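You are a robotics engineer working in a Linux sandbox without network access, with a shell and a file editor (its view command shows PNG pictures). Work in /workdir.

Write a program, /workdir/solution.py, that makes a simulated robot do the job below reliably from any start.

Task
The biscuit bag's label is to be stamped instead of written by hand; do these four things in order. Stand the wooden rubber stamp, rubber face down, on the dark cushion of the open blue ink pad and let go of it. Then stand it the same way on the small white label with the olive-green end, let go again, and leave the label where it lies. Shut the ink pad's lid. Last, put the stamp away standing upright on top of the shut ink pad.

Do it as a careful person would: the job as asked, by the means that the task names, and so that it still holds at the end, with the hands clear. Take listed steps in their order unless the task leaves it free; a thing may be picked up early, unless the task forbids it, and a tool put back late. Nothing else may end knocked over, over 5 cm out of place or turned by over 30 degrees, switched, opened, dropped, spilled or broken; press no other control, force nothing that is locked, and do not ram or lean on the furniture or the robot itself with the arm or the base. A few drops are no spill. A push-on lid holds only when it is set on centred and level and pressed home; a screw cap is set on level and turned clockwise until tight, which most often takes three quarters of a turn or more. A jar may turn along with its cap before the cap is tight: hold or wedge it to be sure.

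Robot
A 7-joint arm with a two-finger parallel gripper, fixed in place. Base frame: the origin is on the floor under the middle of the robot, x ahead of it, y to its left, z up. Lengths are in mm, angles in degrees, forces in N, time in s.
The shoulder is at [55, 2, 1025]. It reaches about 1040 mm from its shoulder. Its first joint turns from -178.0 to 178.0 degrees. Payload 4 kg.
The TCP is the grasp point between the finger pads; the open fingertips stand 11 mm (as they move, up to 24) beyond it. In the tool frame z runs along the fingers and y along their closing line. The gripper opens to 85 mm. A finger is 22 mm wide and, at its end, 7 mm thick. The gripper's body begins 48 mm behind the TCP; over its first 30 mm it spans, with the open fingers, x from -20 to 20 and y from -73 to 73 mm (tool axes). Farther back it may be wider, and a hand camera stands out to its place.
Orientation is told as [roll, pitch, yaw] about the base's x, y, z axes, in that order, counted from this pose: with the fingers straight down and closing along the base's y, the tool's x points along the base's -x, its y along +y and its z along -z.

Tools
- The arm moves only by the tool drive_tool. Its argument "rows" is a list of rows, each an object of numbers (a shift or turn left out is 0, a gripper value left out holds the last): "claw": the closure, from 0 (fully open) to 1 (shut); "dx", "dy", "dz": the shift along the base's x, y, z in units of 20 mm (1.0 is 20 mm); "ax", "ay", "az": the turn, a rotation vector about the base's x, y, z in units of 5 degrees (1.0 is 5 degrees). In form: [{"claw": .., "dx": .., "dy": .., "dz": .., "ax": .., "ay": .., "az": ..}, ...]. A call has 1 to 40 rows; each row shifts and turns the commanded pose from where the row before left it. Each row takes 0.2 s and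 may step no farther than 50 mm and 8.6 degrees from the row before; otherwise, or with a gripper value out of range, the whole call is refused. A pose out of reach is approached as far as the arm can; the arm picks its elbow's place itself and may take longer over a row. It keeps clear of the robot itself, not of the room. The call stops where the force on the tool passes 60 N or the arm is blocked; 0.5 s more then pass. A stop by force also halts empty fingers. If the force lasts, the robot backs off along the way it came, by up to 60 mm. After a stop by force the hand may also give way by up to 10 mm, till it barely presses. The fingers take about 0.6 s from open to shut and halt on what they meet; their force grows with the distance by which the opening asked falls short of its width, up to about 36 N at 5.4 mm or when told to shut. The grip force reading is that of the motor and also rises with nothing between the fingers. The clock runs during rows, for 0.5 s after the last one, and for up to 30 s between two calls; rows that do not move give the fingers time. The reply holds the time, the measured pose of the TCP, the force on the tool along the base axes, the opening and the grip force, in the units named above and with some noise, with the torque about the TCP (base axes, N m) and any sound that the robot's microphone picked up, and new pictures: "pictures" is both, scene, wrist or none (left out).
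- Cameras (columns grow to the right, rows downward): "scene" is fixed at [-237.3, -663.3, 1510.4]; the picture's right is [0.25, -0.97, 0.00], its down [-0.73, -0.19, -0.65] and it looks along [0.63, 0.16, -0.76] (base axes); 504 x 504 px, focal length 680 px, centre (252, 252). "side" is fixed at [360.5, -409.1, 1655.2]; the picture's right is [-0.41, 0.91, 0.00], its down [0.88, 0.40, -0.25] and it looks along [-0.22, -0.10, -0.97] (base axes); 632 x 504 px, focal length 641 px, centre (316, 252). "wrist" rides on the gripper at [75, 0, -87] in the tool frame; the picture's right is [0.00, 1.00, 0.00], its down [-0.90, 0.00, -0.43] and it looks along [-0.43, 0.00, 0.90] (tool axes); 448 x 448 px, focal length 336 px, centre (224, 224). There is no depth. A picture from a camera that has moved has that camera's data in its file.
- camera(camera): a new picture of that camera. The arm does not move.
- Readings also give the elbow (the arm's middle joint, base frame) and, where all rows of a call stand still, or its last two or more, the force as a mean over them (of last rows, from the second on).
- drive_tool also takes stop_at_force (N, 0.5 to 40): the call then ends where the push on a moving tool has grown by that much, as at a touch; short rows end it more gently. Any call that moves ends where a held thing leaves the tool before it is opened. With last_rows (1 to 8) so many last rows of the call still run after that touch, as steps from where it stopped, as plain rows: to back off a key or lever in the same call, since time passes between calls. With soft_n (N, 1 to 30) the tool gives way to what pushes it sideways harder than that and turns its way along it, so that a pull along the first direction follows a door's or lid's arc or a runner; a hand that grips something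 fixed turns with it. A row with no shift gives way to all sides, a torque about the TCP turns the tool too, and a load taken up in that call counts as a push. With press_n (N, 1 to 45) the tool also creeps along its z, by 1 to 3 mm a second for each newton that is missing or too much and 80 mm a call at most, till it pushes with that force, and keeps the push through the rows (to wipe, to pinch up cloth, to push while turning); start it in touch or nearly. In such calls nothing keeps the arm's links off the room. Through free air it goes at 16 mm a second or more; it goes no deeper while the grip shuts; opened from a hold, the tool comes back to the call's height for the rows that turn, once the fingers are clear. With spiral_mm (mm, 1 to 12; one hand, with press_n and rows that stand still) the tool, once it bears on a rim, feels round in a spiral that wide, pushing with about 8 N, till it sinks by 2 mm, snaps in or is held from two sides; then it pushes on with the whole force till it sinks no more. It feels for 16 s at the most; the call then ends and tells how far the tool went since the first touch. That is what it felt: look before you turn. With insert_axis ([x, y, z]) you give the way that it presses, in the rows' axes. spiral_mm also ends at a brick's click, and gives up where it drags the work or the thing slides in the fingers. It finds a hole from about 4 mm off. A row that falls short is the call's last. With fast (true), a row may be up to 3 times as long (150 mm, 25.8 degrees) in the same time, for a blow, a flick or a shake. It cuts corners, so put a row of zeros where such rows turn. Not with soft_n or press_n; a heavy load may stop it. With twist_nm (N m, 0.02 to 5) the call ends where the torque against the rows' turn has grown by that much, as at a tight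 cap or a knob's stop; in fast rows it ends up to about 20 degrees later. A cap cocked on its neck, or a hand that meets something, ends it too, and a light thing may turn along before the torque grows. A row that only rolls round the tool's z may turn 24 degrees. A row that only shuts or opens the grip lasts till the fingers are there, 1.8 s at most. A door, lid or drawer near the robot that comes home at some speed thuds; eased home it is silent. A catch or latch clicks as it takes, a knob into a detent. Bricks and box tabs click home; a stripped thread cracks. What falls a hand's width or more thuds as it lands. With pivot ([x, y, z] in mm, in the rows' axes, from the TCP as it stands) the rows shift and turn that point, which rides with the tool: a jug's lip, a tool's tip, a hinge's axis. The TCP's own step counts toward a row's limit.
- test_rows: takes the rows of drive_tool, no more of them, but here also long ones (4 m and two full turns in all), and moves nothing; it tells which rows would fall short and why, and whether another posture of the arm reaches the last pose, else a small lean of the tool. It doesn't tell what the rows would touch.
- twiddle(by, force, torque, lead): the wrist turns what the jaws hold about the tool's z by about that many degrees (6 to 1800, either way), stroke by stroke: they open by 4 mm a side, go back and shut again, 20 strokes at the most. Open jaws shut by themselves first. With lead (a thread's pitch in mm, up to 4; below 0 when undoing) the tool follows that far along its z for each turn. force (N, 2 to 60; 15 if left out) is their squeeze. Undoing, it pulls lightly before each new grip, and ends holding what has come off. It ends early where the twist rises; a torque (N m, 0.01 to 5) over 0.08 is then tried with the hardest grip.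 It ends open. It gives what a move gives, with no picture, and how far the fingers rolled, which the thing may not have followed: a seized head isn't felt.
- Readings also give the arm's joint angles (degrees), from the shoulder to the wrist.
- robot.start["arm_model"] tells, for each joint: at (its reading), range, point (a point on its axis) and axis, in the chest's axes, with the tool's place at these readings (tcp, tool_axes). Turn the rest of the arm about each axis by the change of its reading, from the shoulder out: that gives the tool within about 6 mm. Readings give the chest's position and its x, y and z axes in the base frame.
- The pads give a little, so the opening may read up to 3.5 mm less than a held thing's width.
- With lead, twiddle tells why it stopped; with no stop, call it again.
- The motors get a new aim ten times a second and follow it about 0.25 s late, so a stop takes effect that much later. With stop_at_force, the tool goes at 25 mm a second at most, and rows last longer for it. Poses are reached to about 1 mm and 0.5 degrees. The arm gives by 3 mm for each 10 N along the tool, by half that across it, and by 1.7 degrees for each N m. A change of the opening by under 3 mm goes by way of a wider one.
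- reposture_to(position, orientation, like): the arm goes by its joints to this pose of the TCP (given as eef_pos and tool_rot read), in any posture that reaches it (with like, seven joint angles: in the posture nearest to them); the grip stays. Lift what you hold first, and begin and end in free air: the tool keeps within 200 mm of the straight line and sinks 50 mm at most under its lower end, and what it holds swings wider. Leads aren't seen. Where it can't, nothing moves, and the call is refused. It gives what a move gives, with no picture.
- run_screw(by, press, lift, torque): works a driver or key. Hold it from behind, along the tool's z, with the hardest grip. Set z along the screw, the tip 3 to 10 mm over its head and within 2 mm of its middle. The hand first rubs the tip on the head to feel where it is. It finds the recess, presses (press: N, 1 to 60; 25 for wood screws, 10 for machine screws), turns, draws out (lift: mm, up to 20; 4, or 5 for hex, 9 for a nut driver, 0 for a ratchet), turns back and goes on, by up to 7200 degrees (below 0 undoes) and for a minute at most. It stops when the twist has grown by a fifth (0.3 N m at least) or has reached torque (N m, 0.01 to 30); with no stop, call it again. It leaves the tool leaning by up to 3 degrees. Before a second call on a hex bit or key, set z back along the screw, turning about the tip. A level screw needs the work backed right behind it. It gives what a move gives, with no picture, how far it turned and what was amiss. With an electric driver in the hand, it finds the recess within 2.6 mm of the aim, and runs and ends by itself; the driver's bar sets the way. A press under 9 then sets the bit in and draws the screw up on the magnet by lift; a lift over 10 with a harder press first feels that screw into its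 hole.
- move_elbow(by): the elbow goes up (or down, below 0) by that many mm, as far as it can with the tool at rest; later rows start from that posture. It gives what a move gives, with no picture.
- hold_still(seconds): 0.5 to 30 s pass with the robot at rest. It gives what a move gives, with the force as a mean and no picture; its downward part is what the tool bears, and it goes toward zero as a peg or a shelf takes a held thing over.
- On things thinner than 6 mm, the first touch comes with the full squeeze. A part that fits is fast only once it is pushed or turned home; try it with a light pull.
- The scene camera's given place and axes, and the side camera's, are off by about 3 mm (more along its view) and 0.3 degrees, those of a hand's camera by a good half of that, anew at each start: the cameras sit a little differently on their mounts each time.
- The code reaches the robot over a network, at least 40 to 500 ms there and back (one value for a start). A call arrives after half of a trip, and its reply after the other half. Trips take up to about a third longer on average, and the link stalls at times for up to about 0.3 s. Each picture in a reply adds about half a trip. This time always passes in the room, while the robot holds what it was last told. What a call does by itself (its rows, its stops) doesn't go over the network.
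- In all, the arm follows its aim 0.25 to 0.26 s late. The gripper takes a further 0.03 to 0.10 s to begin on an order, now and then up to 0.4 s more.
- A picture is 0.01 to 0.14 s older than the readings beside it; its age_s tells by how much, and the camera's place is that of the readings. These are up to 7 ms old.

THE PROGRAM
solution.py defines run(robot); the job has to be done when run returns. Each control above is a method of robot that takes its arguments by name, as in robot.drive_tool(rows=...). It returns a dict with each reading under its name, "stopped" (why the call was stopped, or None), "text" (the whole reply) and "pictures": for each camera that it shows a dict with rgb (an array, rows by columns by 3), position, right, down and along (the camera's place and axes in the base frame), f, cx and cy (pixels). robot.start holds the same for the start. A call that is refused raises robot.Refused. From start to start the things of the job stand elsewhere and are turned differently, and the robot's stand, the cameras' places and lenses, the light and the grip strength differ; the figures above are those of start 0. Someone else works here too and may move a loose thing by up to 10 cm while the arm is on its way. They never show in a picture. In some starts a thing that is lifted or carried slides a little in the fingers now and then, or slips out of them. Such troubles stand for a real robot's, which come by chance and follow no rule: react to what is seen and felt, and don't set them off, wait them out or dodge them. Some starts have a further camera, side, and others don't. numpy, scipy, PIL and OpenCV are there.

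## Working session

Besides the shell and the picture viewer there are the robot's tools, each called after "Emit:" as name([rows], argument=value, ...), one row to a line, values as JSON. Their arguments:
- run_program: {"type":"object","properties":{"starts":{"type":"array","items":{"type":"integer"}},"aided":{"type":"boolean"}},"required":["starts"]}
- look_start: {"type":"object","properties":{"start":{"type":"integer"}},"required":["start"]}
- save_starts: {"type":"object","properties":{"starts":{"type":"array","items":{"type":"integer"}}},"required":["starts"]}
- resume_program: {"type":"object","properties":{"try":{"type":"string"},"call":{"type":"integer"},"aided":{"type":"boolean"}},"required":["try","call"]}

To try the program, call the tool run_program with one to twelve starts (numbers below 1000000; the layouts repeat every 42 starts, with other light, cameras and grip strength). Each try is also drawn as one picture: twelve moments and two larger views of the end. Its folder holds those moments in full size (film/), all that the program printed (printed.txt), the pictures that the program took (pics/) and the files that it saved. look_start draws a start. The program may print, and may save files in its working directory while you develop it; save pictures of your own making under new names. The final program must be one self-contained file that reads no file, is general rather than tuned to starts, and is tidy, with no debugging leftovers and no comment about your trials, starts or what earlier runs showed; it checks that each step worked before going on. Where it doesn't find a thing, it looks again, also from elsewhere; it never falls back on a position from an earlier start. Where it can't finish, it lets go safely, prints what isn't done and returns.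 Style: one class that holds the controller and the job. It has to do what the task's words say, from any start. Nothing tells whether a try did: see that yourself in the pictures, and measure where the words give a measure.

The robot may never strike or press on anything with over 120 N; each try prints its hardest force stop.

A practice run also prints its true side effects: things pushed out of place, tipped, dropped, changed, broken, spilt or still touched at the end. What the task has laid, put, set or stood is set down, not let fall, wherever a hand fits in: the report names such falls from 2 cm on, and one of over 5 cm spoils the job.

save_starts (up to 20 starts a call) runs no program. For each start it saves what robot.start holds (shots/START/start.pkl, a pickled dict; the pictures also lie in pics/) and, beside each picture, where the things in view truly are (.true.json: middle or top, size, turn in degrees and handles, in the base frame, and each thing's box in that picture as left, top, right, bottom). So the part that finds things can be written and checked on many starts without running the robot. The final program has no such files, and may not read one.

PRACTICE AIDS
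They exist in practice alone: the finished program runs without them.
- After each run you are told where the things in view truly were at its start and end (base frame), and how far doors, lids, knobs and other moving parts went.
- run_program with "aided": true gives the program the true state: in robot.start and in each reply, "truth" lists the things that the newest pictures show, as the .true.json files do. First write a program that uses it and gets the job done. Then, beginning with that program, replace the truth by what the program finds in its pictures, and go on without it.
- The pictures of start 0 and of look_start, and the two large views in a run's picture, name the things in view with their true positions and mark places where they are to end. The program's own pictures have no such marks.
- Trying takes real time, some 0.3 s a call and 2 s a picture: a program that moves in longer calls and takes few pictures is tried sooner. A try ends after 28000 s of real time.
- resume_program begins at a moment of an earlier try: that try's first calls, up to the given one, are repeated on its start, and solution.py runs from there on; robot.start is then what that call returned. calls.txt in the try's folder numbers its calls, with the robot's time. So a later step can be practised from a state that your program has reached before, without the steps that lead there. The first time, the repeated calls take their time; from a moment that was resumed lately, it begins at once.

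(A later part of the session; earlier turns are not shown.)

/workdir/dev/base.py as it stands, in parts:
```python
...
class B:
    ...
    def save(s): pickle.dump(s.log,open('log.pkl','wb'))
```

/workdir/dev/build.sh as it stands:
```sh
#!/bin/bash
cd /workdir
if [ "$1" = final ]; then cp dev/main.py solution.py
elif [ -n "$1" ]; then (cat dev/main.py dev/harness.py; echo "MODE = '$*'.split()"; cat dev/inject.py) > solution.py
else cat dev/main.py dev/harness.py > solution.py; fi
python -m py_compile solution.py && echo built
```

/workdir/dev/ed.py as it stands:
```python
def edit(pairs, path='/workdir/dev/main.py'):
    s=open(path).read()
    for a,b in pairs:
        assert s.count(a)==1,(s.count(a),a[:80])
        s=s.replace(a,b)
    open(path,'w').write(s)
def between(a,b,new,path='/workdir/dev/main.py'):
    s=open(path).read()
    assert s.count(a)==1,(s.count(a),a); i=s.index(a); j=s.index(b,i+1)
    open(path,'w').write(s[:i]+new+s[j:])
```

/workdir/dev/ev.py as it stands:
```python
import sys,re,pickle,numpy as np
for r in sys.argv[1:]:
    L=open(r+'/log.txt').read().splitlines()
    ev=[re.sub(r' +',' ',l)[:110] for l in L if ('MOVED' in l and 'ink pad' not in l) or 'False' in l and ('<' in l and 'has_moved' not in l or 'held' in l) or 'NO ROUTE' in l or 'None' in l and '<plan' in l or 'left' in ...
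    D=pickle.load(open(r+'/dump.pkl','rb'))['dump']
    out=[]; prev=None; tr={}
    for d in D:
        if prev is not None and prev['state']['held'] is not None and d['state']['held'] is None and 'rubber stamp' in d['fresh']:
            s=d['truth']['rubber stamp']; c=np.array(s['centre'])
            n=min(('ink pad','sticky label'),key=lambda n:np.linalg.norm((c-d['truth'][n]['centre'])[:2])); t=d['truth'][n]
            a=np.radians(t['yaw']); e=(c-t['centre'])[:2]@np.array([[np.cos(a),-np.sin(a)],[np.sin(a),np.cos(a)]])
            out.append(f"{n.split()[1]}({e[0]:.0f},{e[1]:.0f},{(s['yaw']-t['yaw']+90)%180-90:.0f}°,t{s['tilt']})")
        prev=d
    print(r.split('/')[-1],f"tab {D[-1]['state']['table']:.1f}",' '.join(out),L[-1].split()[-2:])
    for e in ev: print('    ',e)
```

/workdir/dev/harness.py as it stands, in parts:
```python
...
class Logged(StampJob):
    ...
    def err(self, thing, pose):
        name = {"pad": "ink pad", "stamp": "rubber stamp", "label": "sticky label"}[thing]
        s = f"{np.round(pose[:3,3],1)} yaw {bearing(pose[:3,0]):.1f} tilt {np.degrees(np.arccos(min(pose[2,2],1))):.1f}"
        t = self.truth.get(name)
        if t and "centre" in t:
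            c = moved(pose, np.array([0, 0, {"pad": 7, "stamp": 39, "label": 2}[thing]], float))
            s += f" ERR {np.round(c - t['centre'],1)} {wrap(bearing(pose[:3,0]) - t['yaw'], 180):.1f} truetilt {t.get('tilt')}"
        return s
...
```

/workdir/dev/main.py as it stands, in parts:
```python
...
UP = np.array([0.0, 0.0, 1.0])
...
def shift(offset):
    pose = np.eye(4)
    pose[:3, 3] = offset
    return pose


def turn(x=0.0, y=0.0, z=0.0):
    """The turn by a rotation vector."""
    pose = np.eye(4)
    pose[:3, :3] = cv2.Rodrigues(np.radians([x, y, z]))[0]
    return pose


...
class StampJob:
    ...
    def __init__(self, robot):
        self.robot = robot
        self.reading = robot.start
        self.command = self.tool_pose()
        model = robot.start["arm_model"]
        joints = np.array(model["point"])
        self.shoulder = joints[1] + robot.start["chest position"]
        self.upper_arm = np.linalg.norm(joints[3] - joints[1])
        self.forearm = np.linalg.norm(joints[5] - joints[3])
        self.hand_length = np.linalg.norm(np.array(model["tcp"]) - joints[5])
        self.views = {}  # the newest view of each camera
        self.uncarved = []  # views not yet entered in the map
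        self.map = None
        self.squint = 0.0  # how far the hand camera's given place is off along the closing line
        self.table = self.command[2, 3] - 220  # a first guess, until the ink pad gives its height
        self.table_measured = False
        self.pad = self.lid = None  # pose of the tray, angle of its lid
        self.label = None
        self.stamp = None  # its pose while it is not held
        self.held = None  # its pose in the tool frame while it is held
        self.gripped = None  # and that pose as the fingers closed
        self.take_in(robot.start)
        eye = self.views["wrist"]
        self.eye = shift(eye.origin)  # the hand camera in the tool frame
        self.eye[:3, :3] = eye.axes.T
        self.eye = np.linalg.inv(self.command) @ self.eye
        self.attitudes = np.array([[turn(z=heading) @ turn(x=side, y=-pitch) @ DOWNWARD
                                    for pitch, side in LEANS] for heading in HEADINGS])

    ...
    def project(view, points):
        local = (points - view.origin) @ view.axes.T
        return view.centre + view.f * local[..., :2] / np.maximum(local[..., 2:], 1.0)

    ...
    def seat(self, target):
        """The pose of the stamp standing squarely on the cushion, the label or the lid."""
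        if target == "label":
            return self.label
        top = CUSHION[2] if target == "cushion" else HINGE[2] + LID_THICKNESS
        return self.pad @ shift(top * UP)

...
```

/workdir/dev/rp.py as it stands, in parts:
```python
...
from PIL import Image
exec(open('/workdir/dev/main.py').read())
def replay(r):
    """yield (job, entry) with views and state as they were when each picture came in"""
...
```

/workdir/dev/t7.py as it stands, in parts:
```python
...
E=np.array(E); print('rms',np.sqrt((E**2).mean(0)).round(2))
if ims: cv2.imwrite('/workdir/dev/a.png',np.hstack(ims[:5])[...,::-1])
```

```bash
cd /workdir; cat > dev/t8.py <<'EOF'
import sys; sys.path.insert(0,'/workdir/dev')
from rp import *
ims=[]
for r in ['runs/013_start14','runs/013_start13','runs/011_start3']:
    k=0
    for j,d,take in replay(r):
        s=d['state']
        if 'wrist' in d['pics'] and s['label'] is not None and np.linalg.norm(np.array(d['pics']['wrist']['position'])-s['label'][:3,3])<235 and 'sticky label' in d['fresh'] and k<4 and (s['stamp'] is None and np.hypot(*(np.array(d['reading']['eef_pos'])-s['label'][:3,3])[:2])>25 or s['stamp'] is not None and k<3):
            take(); v=j.views['wrist']; p=j.project(v,s['label'][:3,3])
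            im=(255*(d['pics']['wrist']['rgb']/255)**0.8).astype(np.uint8)
            c=cv2.getRectSubPix(im,(130,130),tuple(map(float,p))); ims.append(cv2.resize(c,(300,300),interpolation=cv2.INTER_CUBIC)); k+=1
while len(ims)%4: ims.append(ims[0]*0)
Image.fromarray(np.vstack([np.hstack(ims[i:i+4]) for i in range(0,len(ims),4)])).save('/workdir/dev/a.png')
EOF
python dev/t8.py
```

```text
Traceback (most recent call last):
  File "/workdir/dev/t8.py", line 6, in <module>
    for j,d,take in replay(r):
                    ~~~~~~^^^
  File "/workdir/dev/rp.py", line 15, in replay
    if j is None: j=StampJob(types.SimpleNamespace(start=load()))
                                                         ~~~~^^
  File "/workdir/dev/rp.py", line 13, in load
    name=f.split('_')[-1][:-4]; d['pics'][name]['rgb']=np.array(Image.open(f).convert('RGB'))
                                ~~~~~~~~~^^^^^^
KeyError: 'side'
```

View /workdir/dev/a.png

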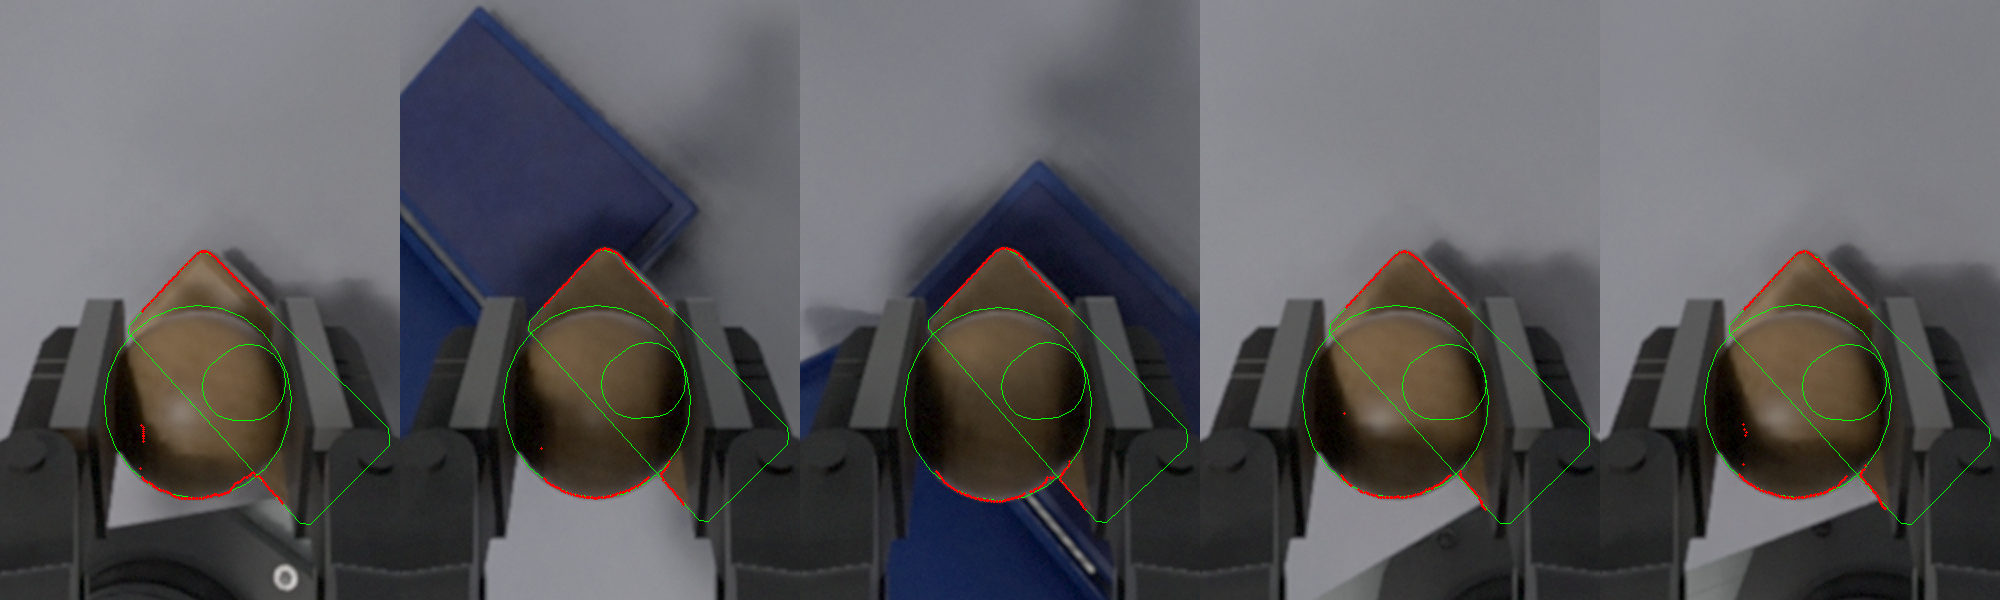

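```bash
cd /workdir; sed -i "s#\['runs/013_start14','runs/013_start13','runs/011_start3'\]#['runs/011_start5','runs/011_start2','runs/011_start3','runs/010_start104']#; s/k<4 and/k<3 and/" dev/t8.py; python dev/t8.py
```

```text
(no output)
```

View /workdir/dev/a.png

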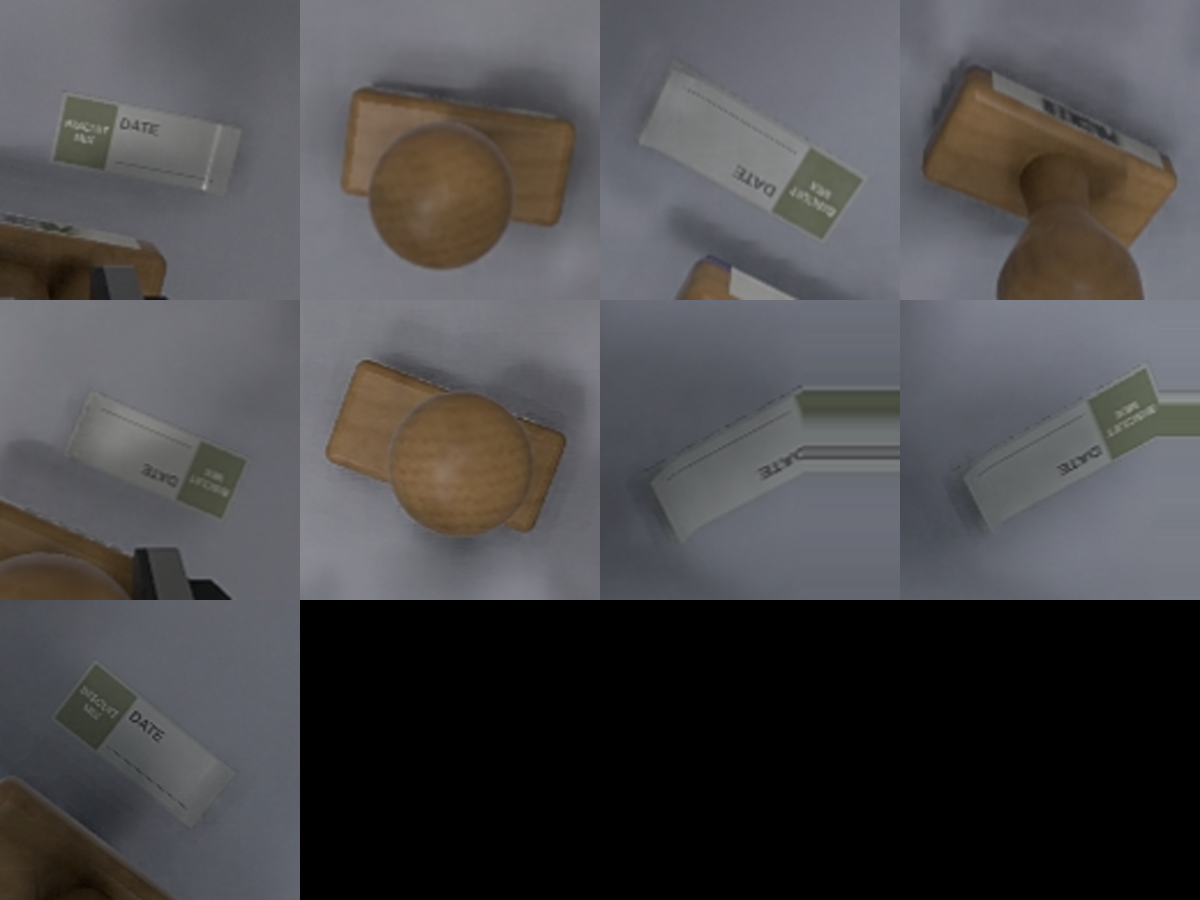

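```bash
cd /workdir/dev; python - <<'EOF'
from ed import *
edit([('''        if target == "label":
            return self.label
''','''        if target == "label":  # the stamp leans on its curled white end and must not lever it
            return self.label @ shift(2 * UP) @ turn(y=-4)
''')])
EOF
./build.sh
```

```text
built
```

Emit:
run_program(starts=[14,22,30,31,33,34,35,36,37,40], aided=true)

```text
start 14: the program ran to its end; ended at 176 s after 54 calls; force stops 0; side effects: none; picture: runs/014_start14/film.png
truly, at the start (base frame, mm): rubber stamp middle [16.0, -489.0, 789.0], turned 169.0 degrees; ink pad middle [284.0, -442.0, 757.0], turned -125.0 degrees; sticky label middle [93.0, -691.0, 752.0], turned 57.0 degrees; ink pad lid middle [331.0, -475.0, 788.0], turned to 115.1 degrees (shut 0.0, open 180.0); tongs middle [584.0, -265.0, 765.0], turned -129.0 degrees; kitchen scale tare button middle [553.0, -498.0, 769.0], slid to -0.0 (shut 0.0, open 2.0); pillow biscuit middle [695.0, -312.0, 759.0], turned -20.0 degrees; pillow biscuit middle [713.0, -295.0, 759.0], turned -72.0 degrees; pillow biscuit middle [711.0, -330.0, 759.0], turned -52.0 degrees; pillow biscuit middle [729.0, -272.0, 759.0], turned -46.0 degrees; pillow biscuit middle [729.0, -309.0, 759.0], turned -10.0 degrees
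truly, at the end (base frame, mm): rubber stamp middle [286.0, -439.0, 805.0], turned -125.0 degrees; ink pad middle [284.0, -441.0, 757.0], turned -125.0 degrees; sticky label middle [93.0, -691.0, 752.0], turned 57.0 degrees; ink pad lid middle [284.0, -441.0, 765.0], turned to -0.0 degrees (shut 0.0, open 180.0); tongs middle [584.0, -265.0, 765.0], turned -129.0 degrees; kitchen scale middle [654.0, -513.0, 759.0], turned -131.0 degrees; backing paper middle [93.0, -691.0, 750.0], turned 57.0 degrees
truly, parts that move: ink pad lid turns from 0 (shut) to 180 (open) degrees: 115.1 at the start, -0 to 115.2 on the way, -0 at the end; kitchen scale tare button slides from 0 (shut) to 2 (open) mm: -0 at the start, -0 to -0 on the way, -0 at the end
Done: find the ink pad, the label and the stamp.
Done: stand the stamp on the cushion.
Done: stand the stamp on the label.
Done: shut the lid.
Done: stand the stamp on the shut ink pad.

start 22: the program ran to its end; ended at 236 s after 77 calls; force stops 0; side effects: none; picture: runs/014_start22/film.png
truly, at the start (base frame, mm): rubber stamp middle [120.0, -560.0, 789.0], turned 102.0 degrees; ink pad middle [460.0, -558.0, 757.0], turned 94.0 degrees; sticky label middle [45.0, -699.0, 752.0], turned -127.0 degrees; ink pad lid middle [402.0, -562.0, 788.0], turned to 115.1 degrees (shut 0.0, open 180.0); backing paper middle [45.0, -699.0, 750.0], turned -127.0 degrees; blue marker pen middle [167.0, -747.0, 822.0], turned -102.0 degrees; mesh pen holder middle [129.0, -748.0, 796.0], turned -131.0 degrees; pillow biscuit middle [-156.0, -805.0, 755.0], turned -114.0 degrees; blue marker cap middle [156.0, -758.0, 768.0], turned -102.0 degrees; pillow biscuit middle [-137.0, -831.0, 767.0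], turned -22.0 degrees; pillow biscuit middle [-147.0, -822.0, 755.0], turned -29.0 degrees
truly, at the end (base frame, mm): rubber stamp middle [466.0, -557.0, 805.0], turned 93.0 degrees; ink pad middle [466.0, -557.0, 757.0], turned 93.0 degrees; sticky label middle [45.0, -699.0, 752.0], turned -127.0 degrees; ink pad lid middle [466.0, -557.0, 765.0], turned to -0.0 degrees (shut 0.0, open 180.0); kitchen scale tare button middle [624.0, -498.0, 769.0], slid to -0.0 (shut 0.0, open 2.0); blue marker pen middle [167.0, -747.0, 822.0], turned -102.0 degrees; kitchen scale middle [725.0, -513.0, 759.0], turned -131.0 degrees; blue marker cap middle [156.0, -758.0, 768.0], turned -102.0 degrees; mesh pen holder middle [129.0, -748.0, 796.0], turned -131.0 degrees; tongs middle [655.0, -265.0, 765.0], turned -129.0 degrees; backing paper middle [45.0, -699.0, 750.0], turned -127.0 degrees
truly, parts that move: ink pad lid turns from 0 (shut) to 180 (open) degrees: 115.1 at the start, -0 to 115.2 on the way, -0 at the end; kitchen scale tare button slides from 0 (shut) to 2 (open) mm: -0 at the start, -0 to -0 on the way, -0 at the end
Done: find the ink pad, the label and the stamp.
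Done: stand the stamp on the cushion.
Done: stand the stamp on the label.
Done: shut the lid.
Done: stand the stamp on the shut ink pad.

start 30: the program ran to its end; ended at 195 s after 55 calls; force stops 0; side effects: none; picture: runs/014_start30/film.png
truly, at the start (base frame, mm): rubber stamp middle [380.0, -397.0, 789.0], turned 20.0 degrees; ink pad middle [567.0, -242.0, 757.0], turned 120.0 degrees; sticky label middle [449.0, -566.0, 752.0], turned -174.0 degrees; ink pad lid middle [518.0, -271.0, 788.0], turned to 115.1 degrees (shut 0.0, open 180.0)
truly, at the end (base frame, mm): rubber stamp middle [572.0, -236.0, 805.0], turned 119.0 degrees; ink pad middle [572.0, -240.0, 757.0], turned 120.0 degrees; sticky label middle [449.0, -566.0, 752.0], turned -174.0 degrees; ink pad lid middle [572.0, -240.0, 765.0], turned to -0.0 degrees (shut 0.0, open 180.0); blue marker pen middle [596.0, -606.0, 822.0], turned -57.0 degrees; mesh pen holder middle [570.0, -634.0, 796.0], turned -86.0 degrees
truly, parts that move: ink pad lid turns from 0 (shut) to 180 (open) degrees: 115.1 at the start, -0 to 115.2 on the way, -0 at the end
Done: find the ink pad, the label and the stamp.
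Done: stand the stamp on the cushion.
Done: stand the stamp on the label.
Done: shut the lid.
Done: stand the stamp on the shut ink pad.

start 31: the program ran to its end; ended at 178 s after 55 calls; force stops 0; side effects: none; picture: runs/014_start31/film.png
truly, at the start (base frame, mm): rubber stamp middle [5.0, -622.0, 789.0], turned 149.0 degrees; ink pad middle [263.0, -661.0, 757.0], turned 11.0 degrees; sticky label middle [10.0, -793.0, 752.0], turned 36.0 degrees; ink pad lid middle [252.0, -604.0, 788.0], turned to 115.1 degrees (shut 0.0, open 180.0)
truly, at the end (base frame, mm): rubber stamp middle [264.0, -665.0, 805.0], turned -171.0 degrees; ink pad middle [264.0, -665.0, 757.0], turned 10.0 degrees; sticky label middle [10.0, -793.0, 752.0], turned 36.0 degrees; ink pad lid middle [264.0, -665.0, 765.0], turned to -0.0 degrees (shut 0.0, open 180.0); kitchen scale tare button middle [589.0, -604.0, 769.0], slid to -0.0 (shut 0.0, open 2.0); blue marker pen middle [87.0, -899.0, 822.0], turned -102.0 degrees; backing paper middle [10.0, -793.0, 750.0], turned 36.0 degrees; blue marker cap middle [75.0, -910.0, 768.0], turned -102.0 degrees; mesh pen holder middle [48.0, -899.0, 796.0], turned -131.0 degrees; kitchen scale middle [690.0, -619.0, 759.0], turned -131.0 degrees; tongs middle [619.0, -371.0, 765.0], turned -129.0 degrees
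truly, parts that move: ink pad lid turns from 0 (shut) to 180 (open) degrees: 115.1 at the start, -0 to 115.2 on the way, -0 at the end; kitchen scale tare button slides from 0 (shut) to 2 (open) mm: -0 at the start, -0 to -0 on the way, -0 at the end
Done: find the ink pad, the label and the stamp.
Done: stand the stamp on the cushion.
Done: stand the stamp on the label.
Done: shut the lid.
Done: stand the stamp on the shut ink pad.

start 33: the program ran to its end; ended at 181 s after 54 calls; force stops 0; side effects: none; picture: runs/014_start33/film.png
truly, at the start (base frame, mm): rubber stamp middle [6.0, -537.0, 789.0], turned -60.0 degrees; ink pad middle [288.0, -419.0, 757.0], turned -177.0 degrees; sticky label middle [45.0, -717.0, 752.0], turned 39.0 degrees; ink pad lid middle [291.0, -477.0, 788.0], turned to 115.1 degrees (shut 0.0, open 180.0); kitchen scale tare button middle [589.0, -533.0, 769.0], slid to -0.0 (shut 0.0, open 2.0); tongs middle [619.0, -300.0, 765.0], turned -129.0 degrees; kitchen scale middle [690.0, -548.0, 759.0], turned -131.0 degrees
truly, at the end (base frame, mm): rubber stamp middle [287.0, -417.0, 805.0], turned 3.0 degrees; ink pad middle [288.0, -418.0, 757.0], turned -177.0 degrees; sticky label middle [45.0, -717.0, 752.0], turned 39.0 degrees; ink pad lid middle [288.0, -418.0, 765.0], turned to -0.0 degrees (shut 0.0, open 180.0); tongs middle [619.0, -300.0, 765.0], turned -129.0 degrees; kitchen scale middle [690.0, -548.0, 759.0], turned -131.0 degrees
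truly, parts that move: ink pad lid turns from 0 (shut) to 180 (open) degrees: 115.1 at the start, -0 to 115.2 on the way, -0 at the end; kitchen scale tare button slides from 0 (shut) to 2 (open) mm: -0 at the start, -0 to -0 on the way, -0 at the end
Done: find the ink pad, the label and the stamp.
Done: stand the stamp on the cushion.
Done: stand the stamp on the label.
Done: shut the lid.
Done: stand the stamp on the shut ink pad.

start 34: the program ran to its end; ended at 150 s after 55 calls; force stops 0; side effects: none; picture: runs/014_start34/film.png
truly, at the start (base frame, mm): rubber stamp middle [57.0, -531.0, 789.0], turned 129.0 degrees; ink pad middle [206.0, -594.0, 757.0], turned 147.0 degrees; sticky label middle [59.0, -711.0, 752.0], turned 81.0 degrees; ink pad lid middle [174.0, -642.0, 788.0], turned to 115.1 degrees (shut 0.0, open 180.0); backing paper middle [59.0, -711.0, 750.0], turned 81.0 degrees
truly, at the end (base frame, mm): rubber stamp middle [208.0, -593.0, 805.0], turned 136.0 degrees; ink pad middle [207.0, -593.0, 757.0], turned 146.0 degrees; sticky label middle [59.0, -711.0, 752.0], turned 81.0 degrees; ink pad lid middle [207.0, -593.0, 765.0], turned to -0.0 degrees (shut 0.0, open 180.0); backing paper middle [59.0, -711.0, 750.0], turned 81.0 degrees; blue marker pen middle [147.0, -838.0, 822.0], turned -102.0 degrees; mesh pen holder middle [108.0, -839.0, 796.0], turned -131.0 degrees; blue marker cap middle [136.0, -850.0, 768.0], turned -102.0 degrees; pillow biscuit middle [-102.0, -866.0, 767.0], turned -22.0 degrees; pillow biscuit middle [-120.0, -841.0, 755.0], turned -114.0 degrees; chocolate tart middle [-90.0, -873.0, 756.0], turned -117.0 degrees; pillow biscuit middle [-111.0, -857.0,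 755.0], turned -29.0 degrees; pillow biscuit middle [-118.0, -871.0, 755.0], turned -18.0 degrees; pillow biscuit middle [-121.0, -877.0, 765.0], turned -13.0 degrees; biscuit bag middle [-64.0, -924.0, 755.0]
truly, parts that move: ink pad lid turns from 0 (shut) to 180 (open) degrees: 115.1 at the start, -0 to 115.2 on the way, -0 at the end
Done: find the ink pad, the label and the stamp.
Done: stand the stamp on the cushion.
Done: stand the stamp on the label.
Done: shut the lid.
Done: stand the stamp on the shut ink pad.

start 35: the program ran to its end; ended at 156 s after 54 calls; force stops 0; side effects: none; picture: runs/014_start35/film.png
truly, at the start (base frame, mm): rubber stamp middle [28.0, -482.0, 789.0], turned 20.0 degrees; ink pad middle [221.0, -417.0, 757.0], turned -128.0 degrees; sticky label middle [117.0, -624.0, 752.0], turned -11.0 degrees; ink pad lid middle [266.0, -452.0, 788.0], turned to 115.1 degrees (shut 0.0, open 180.0); backing paper middle [117.0, -624.0, 750.0], turned -11.0 degrees
truly, at the end (base frame, mm): rubber stamp middle [221.0, -417.0, 805.0], turned 40.0 degrees; ink pad middle [220.0, -416.0, 757.0], turned -128.0 degrees; sticky label middle [117.0, -624.0, 752.0], turned -11.0 degrees; ink pad lid middle [220.0, -416.0, 765.0], turned to -0.0 degrees (shut 0.0, open 180.0); backing paper middle [117.0, -624.0, 750.0], turned -11.0 degrees; blue marker pen middle [196.0, -718.0, 822.0], turned -102.0 degrees; mesh pen holder middle [158.0, -719.0, 796.0], turned -131.0 degrees; blue marker cap middle [185.0, -729.0, 768.0], turned -102.0 degrees
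truly, parts that move: ink pad lid turns from 0 (shut) to 180 (open) degrees: 115.1 at the start, -0 to 115.2 on the way, -0 at the end
Done: find the ink pad, the label and the stamp.
Done: stand the stamp on the cushion.
Done: stand the stamp on the label.
Done: shut the lid.
Done: stand the stamp on the shut ink pad.

start 36: the program ran to its end; ended at 181 s after 55 calls; force stops 0; side effects: none; picture: runs/014_start36/film.png
truly, at the start (base frame, mm): rubber stamp middle [71.0, -491.0, 789.0], turned 106.0 degrees; ink pad middle [334.0, -685.0, 757.0], turned -79.0 degrees; sticky label middle [110.0, -718.0, 752.0], turned 115.0 degrees; ink pad lid middle [391.0, -674.0, 788.0], turned to 115.1 degrees (shut 0.0, open 180.0); backing paper middle [110.0, -718.0, 750.0], turned 115.0 degrees; blue marker pen middle [193.0, -793.0, 822.0], turned -102.0 degrees; mesh pen holder middle [154.0, -793.0, 796.0], turned -131.0 degrees
truly, at the end (base frame, mm): rubber stamp middle [333.0, -687.0, 805.0], turned 110.0 degrees; ink pad middle [334.0, -686.0, 757.0], turned -78.0 degrees; sticky label middle [110.0, -718.0, 752.0], turned 115.0 degrees; ink pad lid middle [334.0, -686.0, 765.0], turned to -0.0 degrees (shut 0.0, open 180.0); blue marker pen middle [193.0, -793.0, 822.0], turned -102.0 degrees; mesh pen holder middle [154.0, -793.0, 796.0], turned -131.0 degrees; blue marker cap middle [182.0, -804.0, 768.0], turned -102.0 degrees; backing paper middle [110.0, -718.0, 750.0], turned 115.0 degrees; kitchen scale tare button middle [624.0, -568.0, 769.0], slid to -0.0 (shut 0.0, open 2.0)
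truly, parts that move: ink pad lid turns from 0 (shut) to 180 (open) degrees: 115.1 at the start, -0 to 115.2 on the way, -0 at the end; kitchen scale tare button slides from 0 (shut) to 2 (open) mm: -0 at the start, -0 to -0 on the way, -0 at the end
Done: find the ink pad, the label and the stamp.
Done: stand the stamp on the cushion.
Done: stand the stamp on the label.
Done: shut the lid.
Done: stand the stamp on the shut ink pad.

start 37: the program ran to its end; ended at 191 s after 56 calls; force stops 0; side effects: none; picture: runs/014_start37/film.png
truly, at the start (base frame, mm): rubber stamp middle [432.0, -314.0, 789.0], turned -66.0 degrees; ink pad middle [417.0, -188.0, 757.0], turned 13.0 degrees; sticky label middle [516.0, -556.0, 752.0], turned -132.0 degrees; ink pad lid middle [404.0, -132.0, 788.0], turned to 115.1 degrees (shut 0.0, open 180.0); blue marker pen middle [596.0, -402.0, 822.0], turned -57.0 degrees; mesh pen holder middle [570.0, -430.0, 796.0], turned -86.0 degrees; blue marker cap middle [596.0, -418.0, 768.0], turned -57.0 degrees; backing paper middle [516.0, -556.0, 750.0], turned -132.0 degrees
truly, at the end (base frame, mm): rubber stamp middle [420.0, -191.0, 805.0], turned -148.0 degrees; ink pad middle [418.0, -192.0, 757.0], turned 13.0 degrees; sticky label middle [516.0, -556.0, 752.0], turned -132.0 degrees; ink pad lid middle [418.0, -192.0, 765.0], turned to -0.0 degrees (shut 0.0, open 180.0); blue marker pen middle [596.0, -402.0, 822.0], turned -57.0 degrees; mesh pen holder middle [570.0, -430.0, 796.0], turned -86.0 degrees; blue marker cap middle [596.0, -418.0, 768.0], turned -57.0 degrees; backing paper middle [516.0, -556.0, 750.0], turned -132.0 degrees
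truly, parts that move: ink pad lid turns from 0 (shut) to 180 (open) degrees: 115.1 at the start, -0 to 115.2 on the way, -0 at the end; kitchen scale tare button slides from 0 (shut) to 2 (open) mm: -0 at the start, -0 to -0 on the way, -0 at the end
Done: find the ink pad, the label and the stamp.
Done: stand the stamp on the cushion.
Done: stand the stamp on the label.
Done: shut the lid.
Done: stand the stamp on the shut ink pad.

start 40: the program ran to its end; ended at 164 s after 54 calls; force stops 0; side effects: none; picture: runs/014_start40/film.png
truly, at the start (base frame, mm): rubber stamp middle [90.0, -490.0, 789.0], turned 6.0 degrees; ink pad middle [335.0, -649.0, 757.0], turned 0.0 degrees; sticky label middle [34.0, -597.0, 752.0], turned 107.0 degrees; ink pad lid middle [335.0, -591.0, 788.0], turned to 115.1 degrees (shut 0.0, open 180.0); blue marker pen middle [195.0, -648.0, 822.0], turned -102.0 degrees; mesh pen holder middle [157.0, -649.0, 796.0], turned -131.0 degrees; blue marker cap middle [184.0, -659.0, 768.0], turned -102.0 degrees; backing paper middle [34.0, -597.0, 750.0], turned 107.0 degrees; kitchen scale tare button middle [588.0, -462.0, 769.0], slid to -0.0 (shut 0.0, open 2.0)
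truly, at the end (base frame, mm): rubber stamp middle [335.0, -656.0, 805.0], turned -1.0 degrees; ink pad middle [335.0, -655.0, 757.0], turned -1.0 degrees; sticky label middle [34.0, -597.0, 752.0], turned 107.0 degrees; ink pad lid middle [335.0, -655.0, 765.0], turned to -0.0 degrees (shut 0.0, open 180.0); blue marker pen middle [195.0, -648.0, 822.0], turned -102.0 degrees; blue marker cap middle [184.0, -659.0, 768.0], turned -102.0 degrees; mesh pen holder middle [157.0, -649.0, 796.0], turned -131.0 degrees; backing paper middle [34.0, -597.0, 750.0], turned 107.0 degrees; kitchen scale tare button middle [588.0, -462.0, 769.0], slid to -0.0 (shut 0.0, open 2.0)
truly, parts that move: ink pad lid turns from 0 (shut) to 180 (open) degrees: 115.1 at the start, -0 to 115.2 on the way, -0 at the end; kitchen scale tare button slides from 0 (shut) to 2 (open) mm: -0 at the start, -0 to -0 on the way, -0 at the end
Done: find the ink pad, the label and the stamp.
Done: stand the stamp on the cushion.
Done: stand the stamp on the label.
Done: shut the lid.
Done: stand the stamp on the shut ink pad.
```

```bash
cd /workdir; python dev/ev.py runs/014_* | grep -v raise_elbow | cut -c1-130
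```

```text
014_start14 tab 750.2 pad(2,0,-21°,t0) label(-5,2,1°,t4) pad(-3,0,0°,t0) ['cpu', '39']
014_start22 tab 749.1 pad(0,0,0°,t0) label(-5,1,0°,t4) label(-6,2,-20°,t3) pad(0,0,0°,t0) ['cpu', '46']
      166.3 p36 <place False 2.7s
      194.8 p44 <transfer False 10.6s
014_start30 tab 748.5 pad(-3,1,-8°,t0) label(-2,1,0°,t4) pad(3,-2,-1°,t0) ['cpu', '37']
014_start31 tab 746.8 pad(-0,3,-1°,t0) label(-3,-0,-1°,t4) pad(0,0,-1°,t0) ['cpu', '37']
014_start33 tab 751.3 pad(1,2,1°,t0) label(-3,-2,0°,t4) pad(1,-1,0°,t0) ['cpu', '36']
014_start34 tab 749.4 pad(0,1,1°,t0) label(-1,1,0°,t4) pad(-1,-1,-10°,t0) ['cpu', '31']
014_start35 tab 751.0 pad(-3,1,-10°,t0) label(-4,-3,0°,t4) pad(0,1,-12°,t0) ['cpu', '32']
014_start36 tab 752.2 pad(-1,2,10°,t0) label(-4,-1,-2°,t4) pad(1,-1,8°,t0) ['cpu', '37']
014_start37 tab 747.6 pad(0,0,-1°,t0) label(-3,0,0°,t4) pad(2,1,19°,t0) ['cpu', '36']
014_start40 tab 746.1 pad(0,1,-1°,t0) label(-5,1,0°,t4) pad(0,-1,0°,t0) ['cpu', '33']
```

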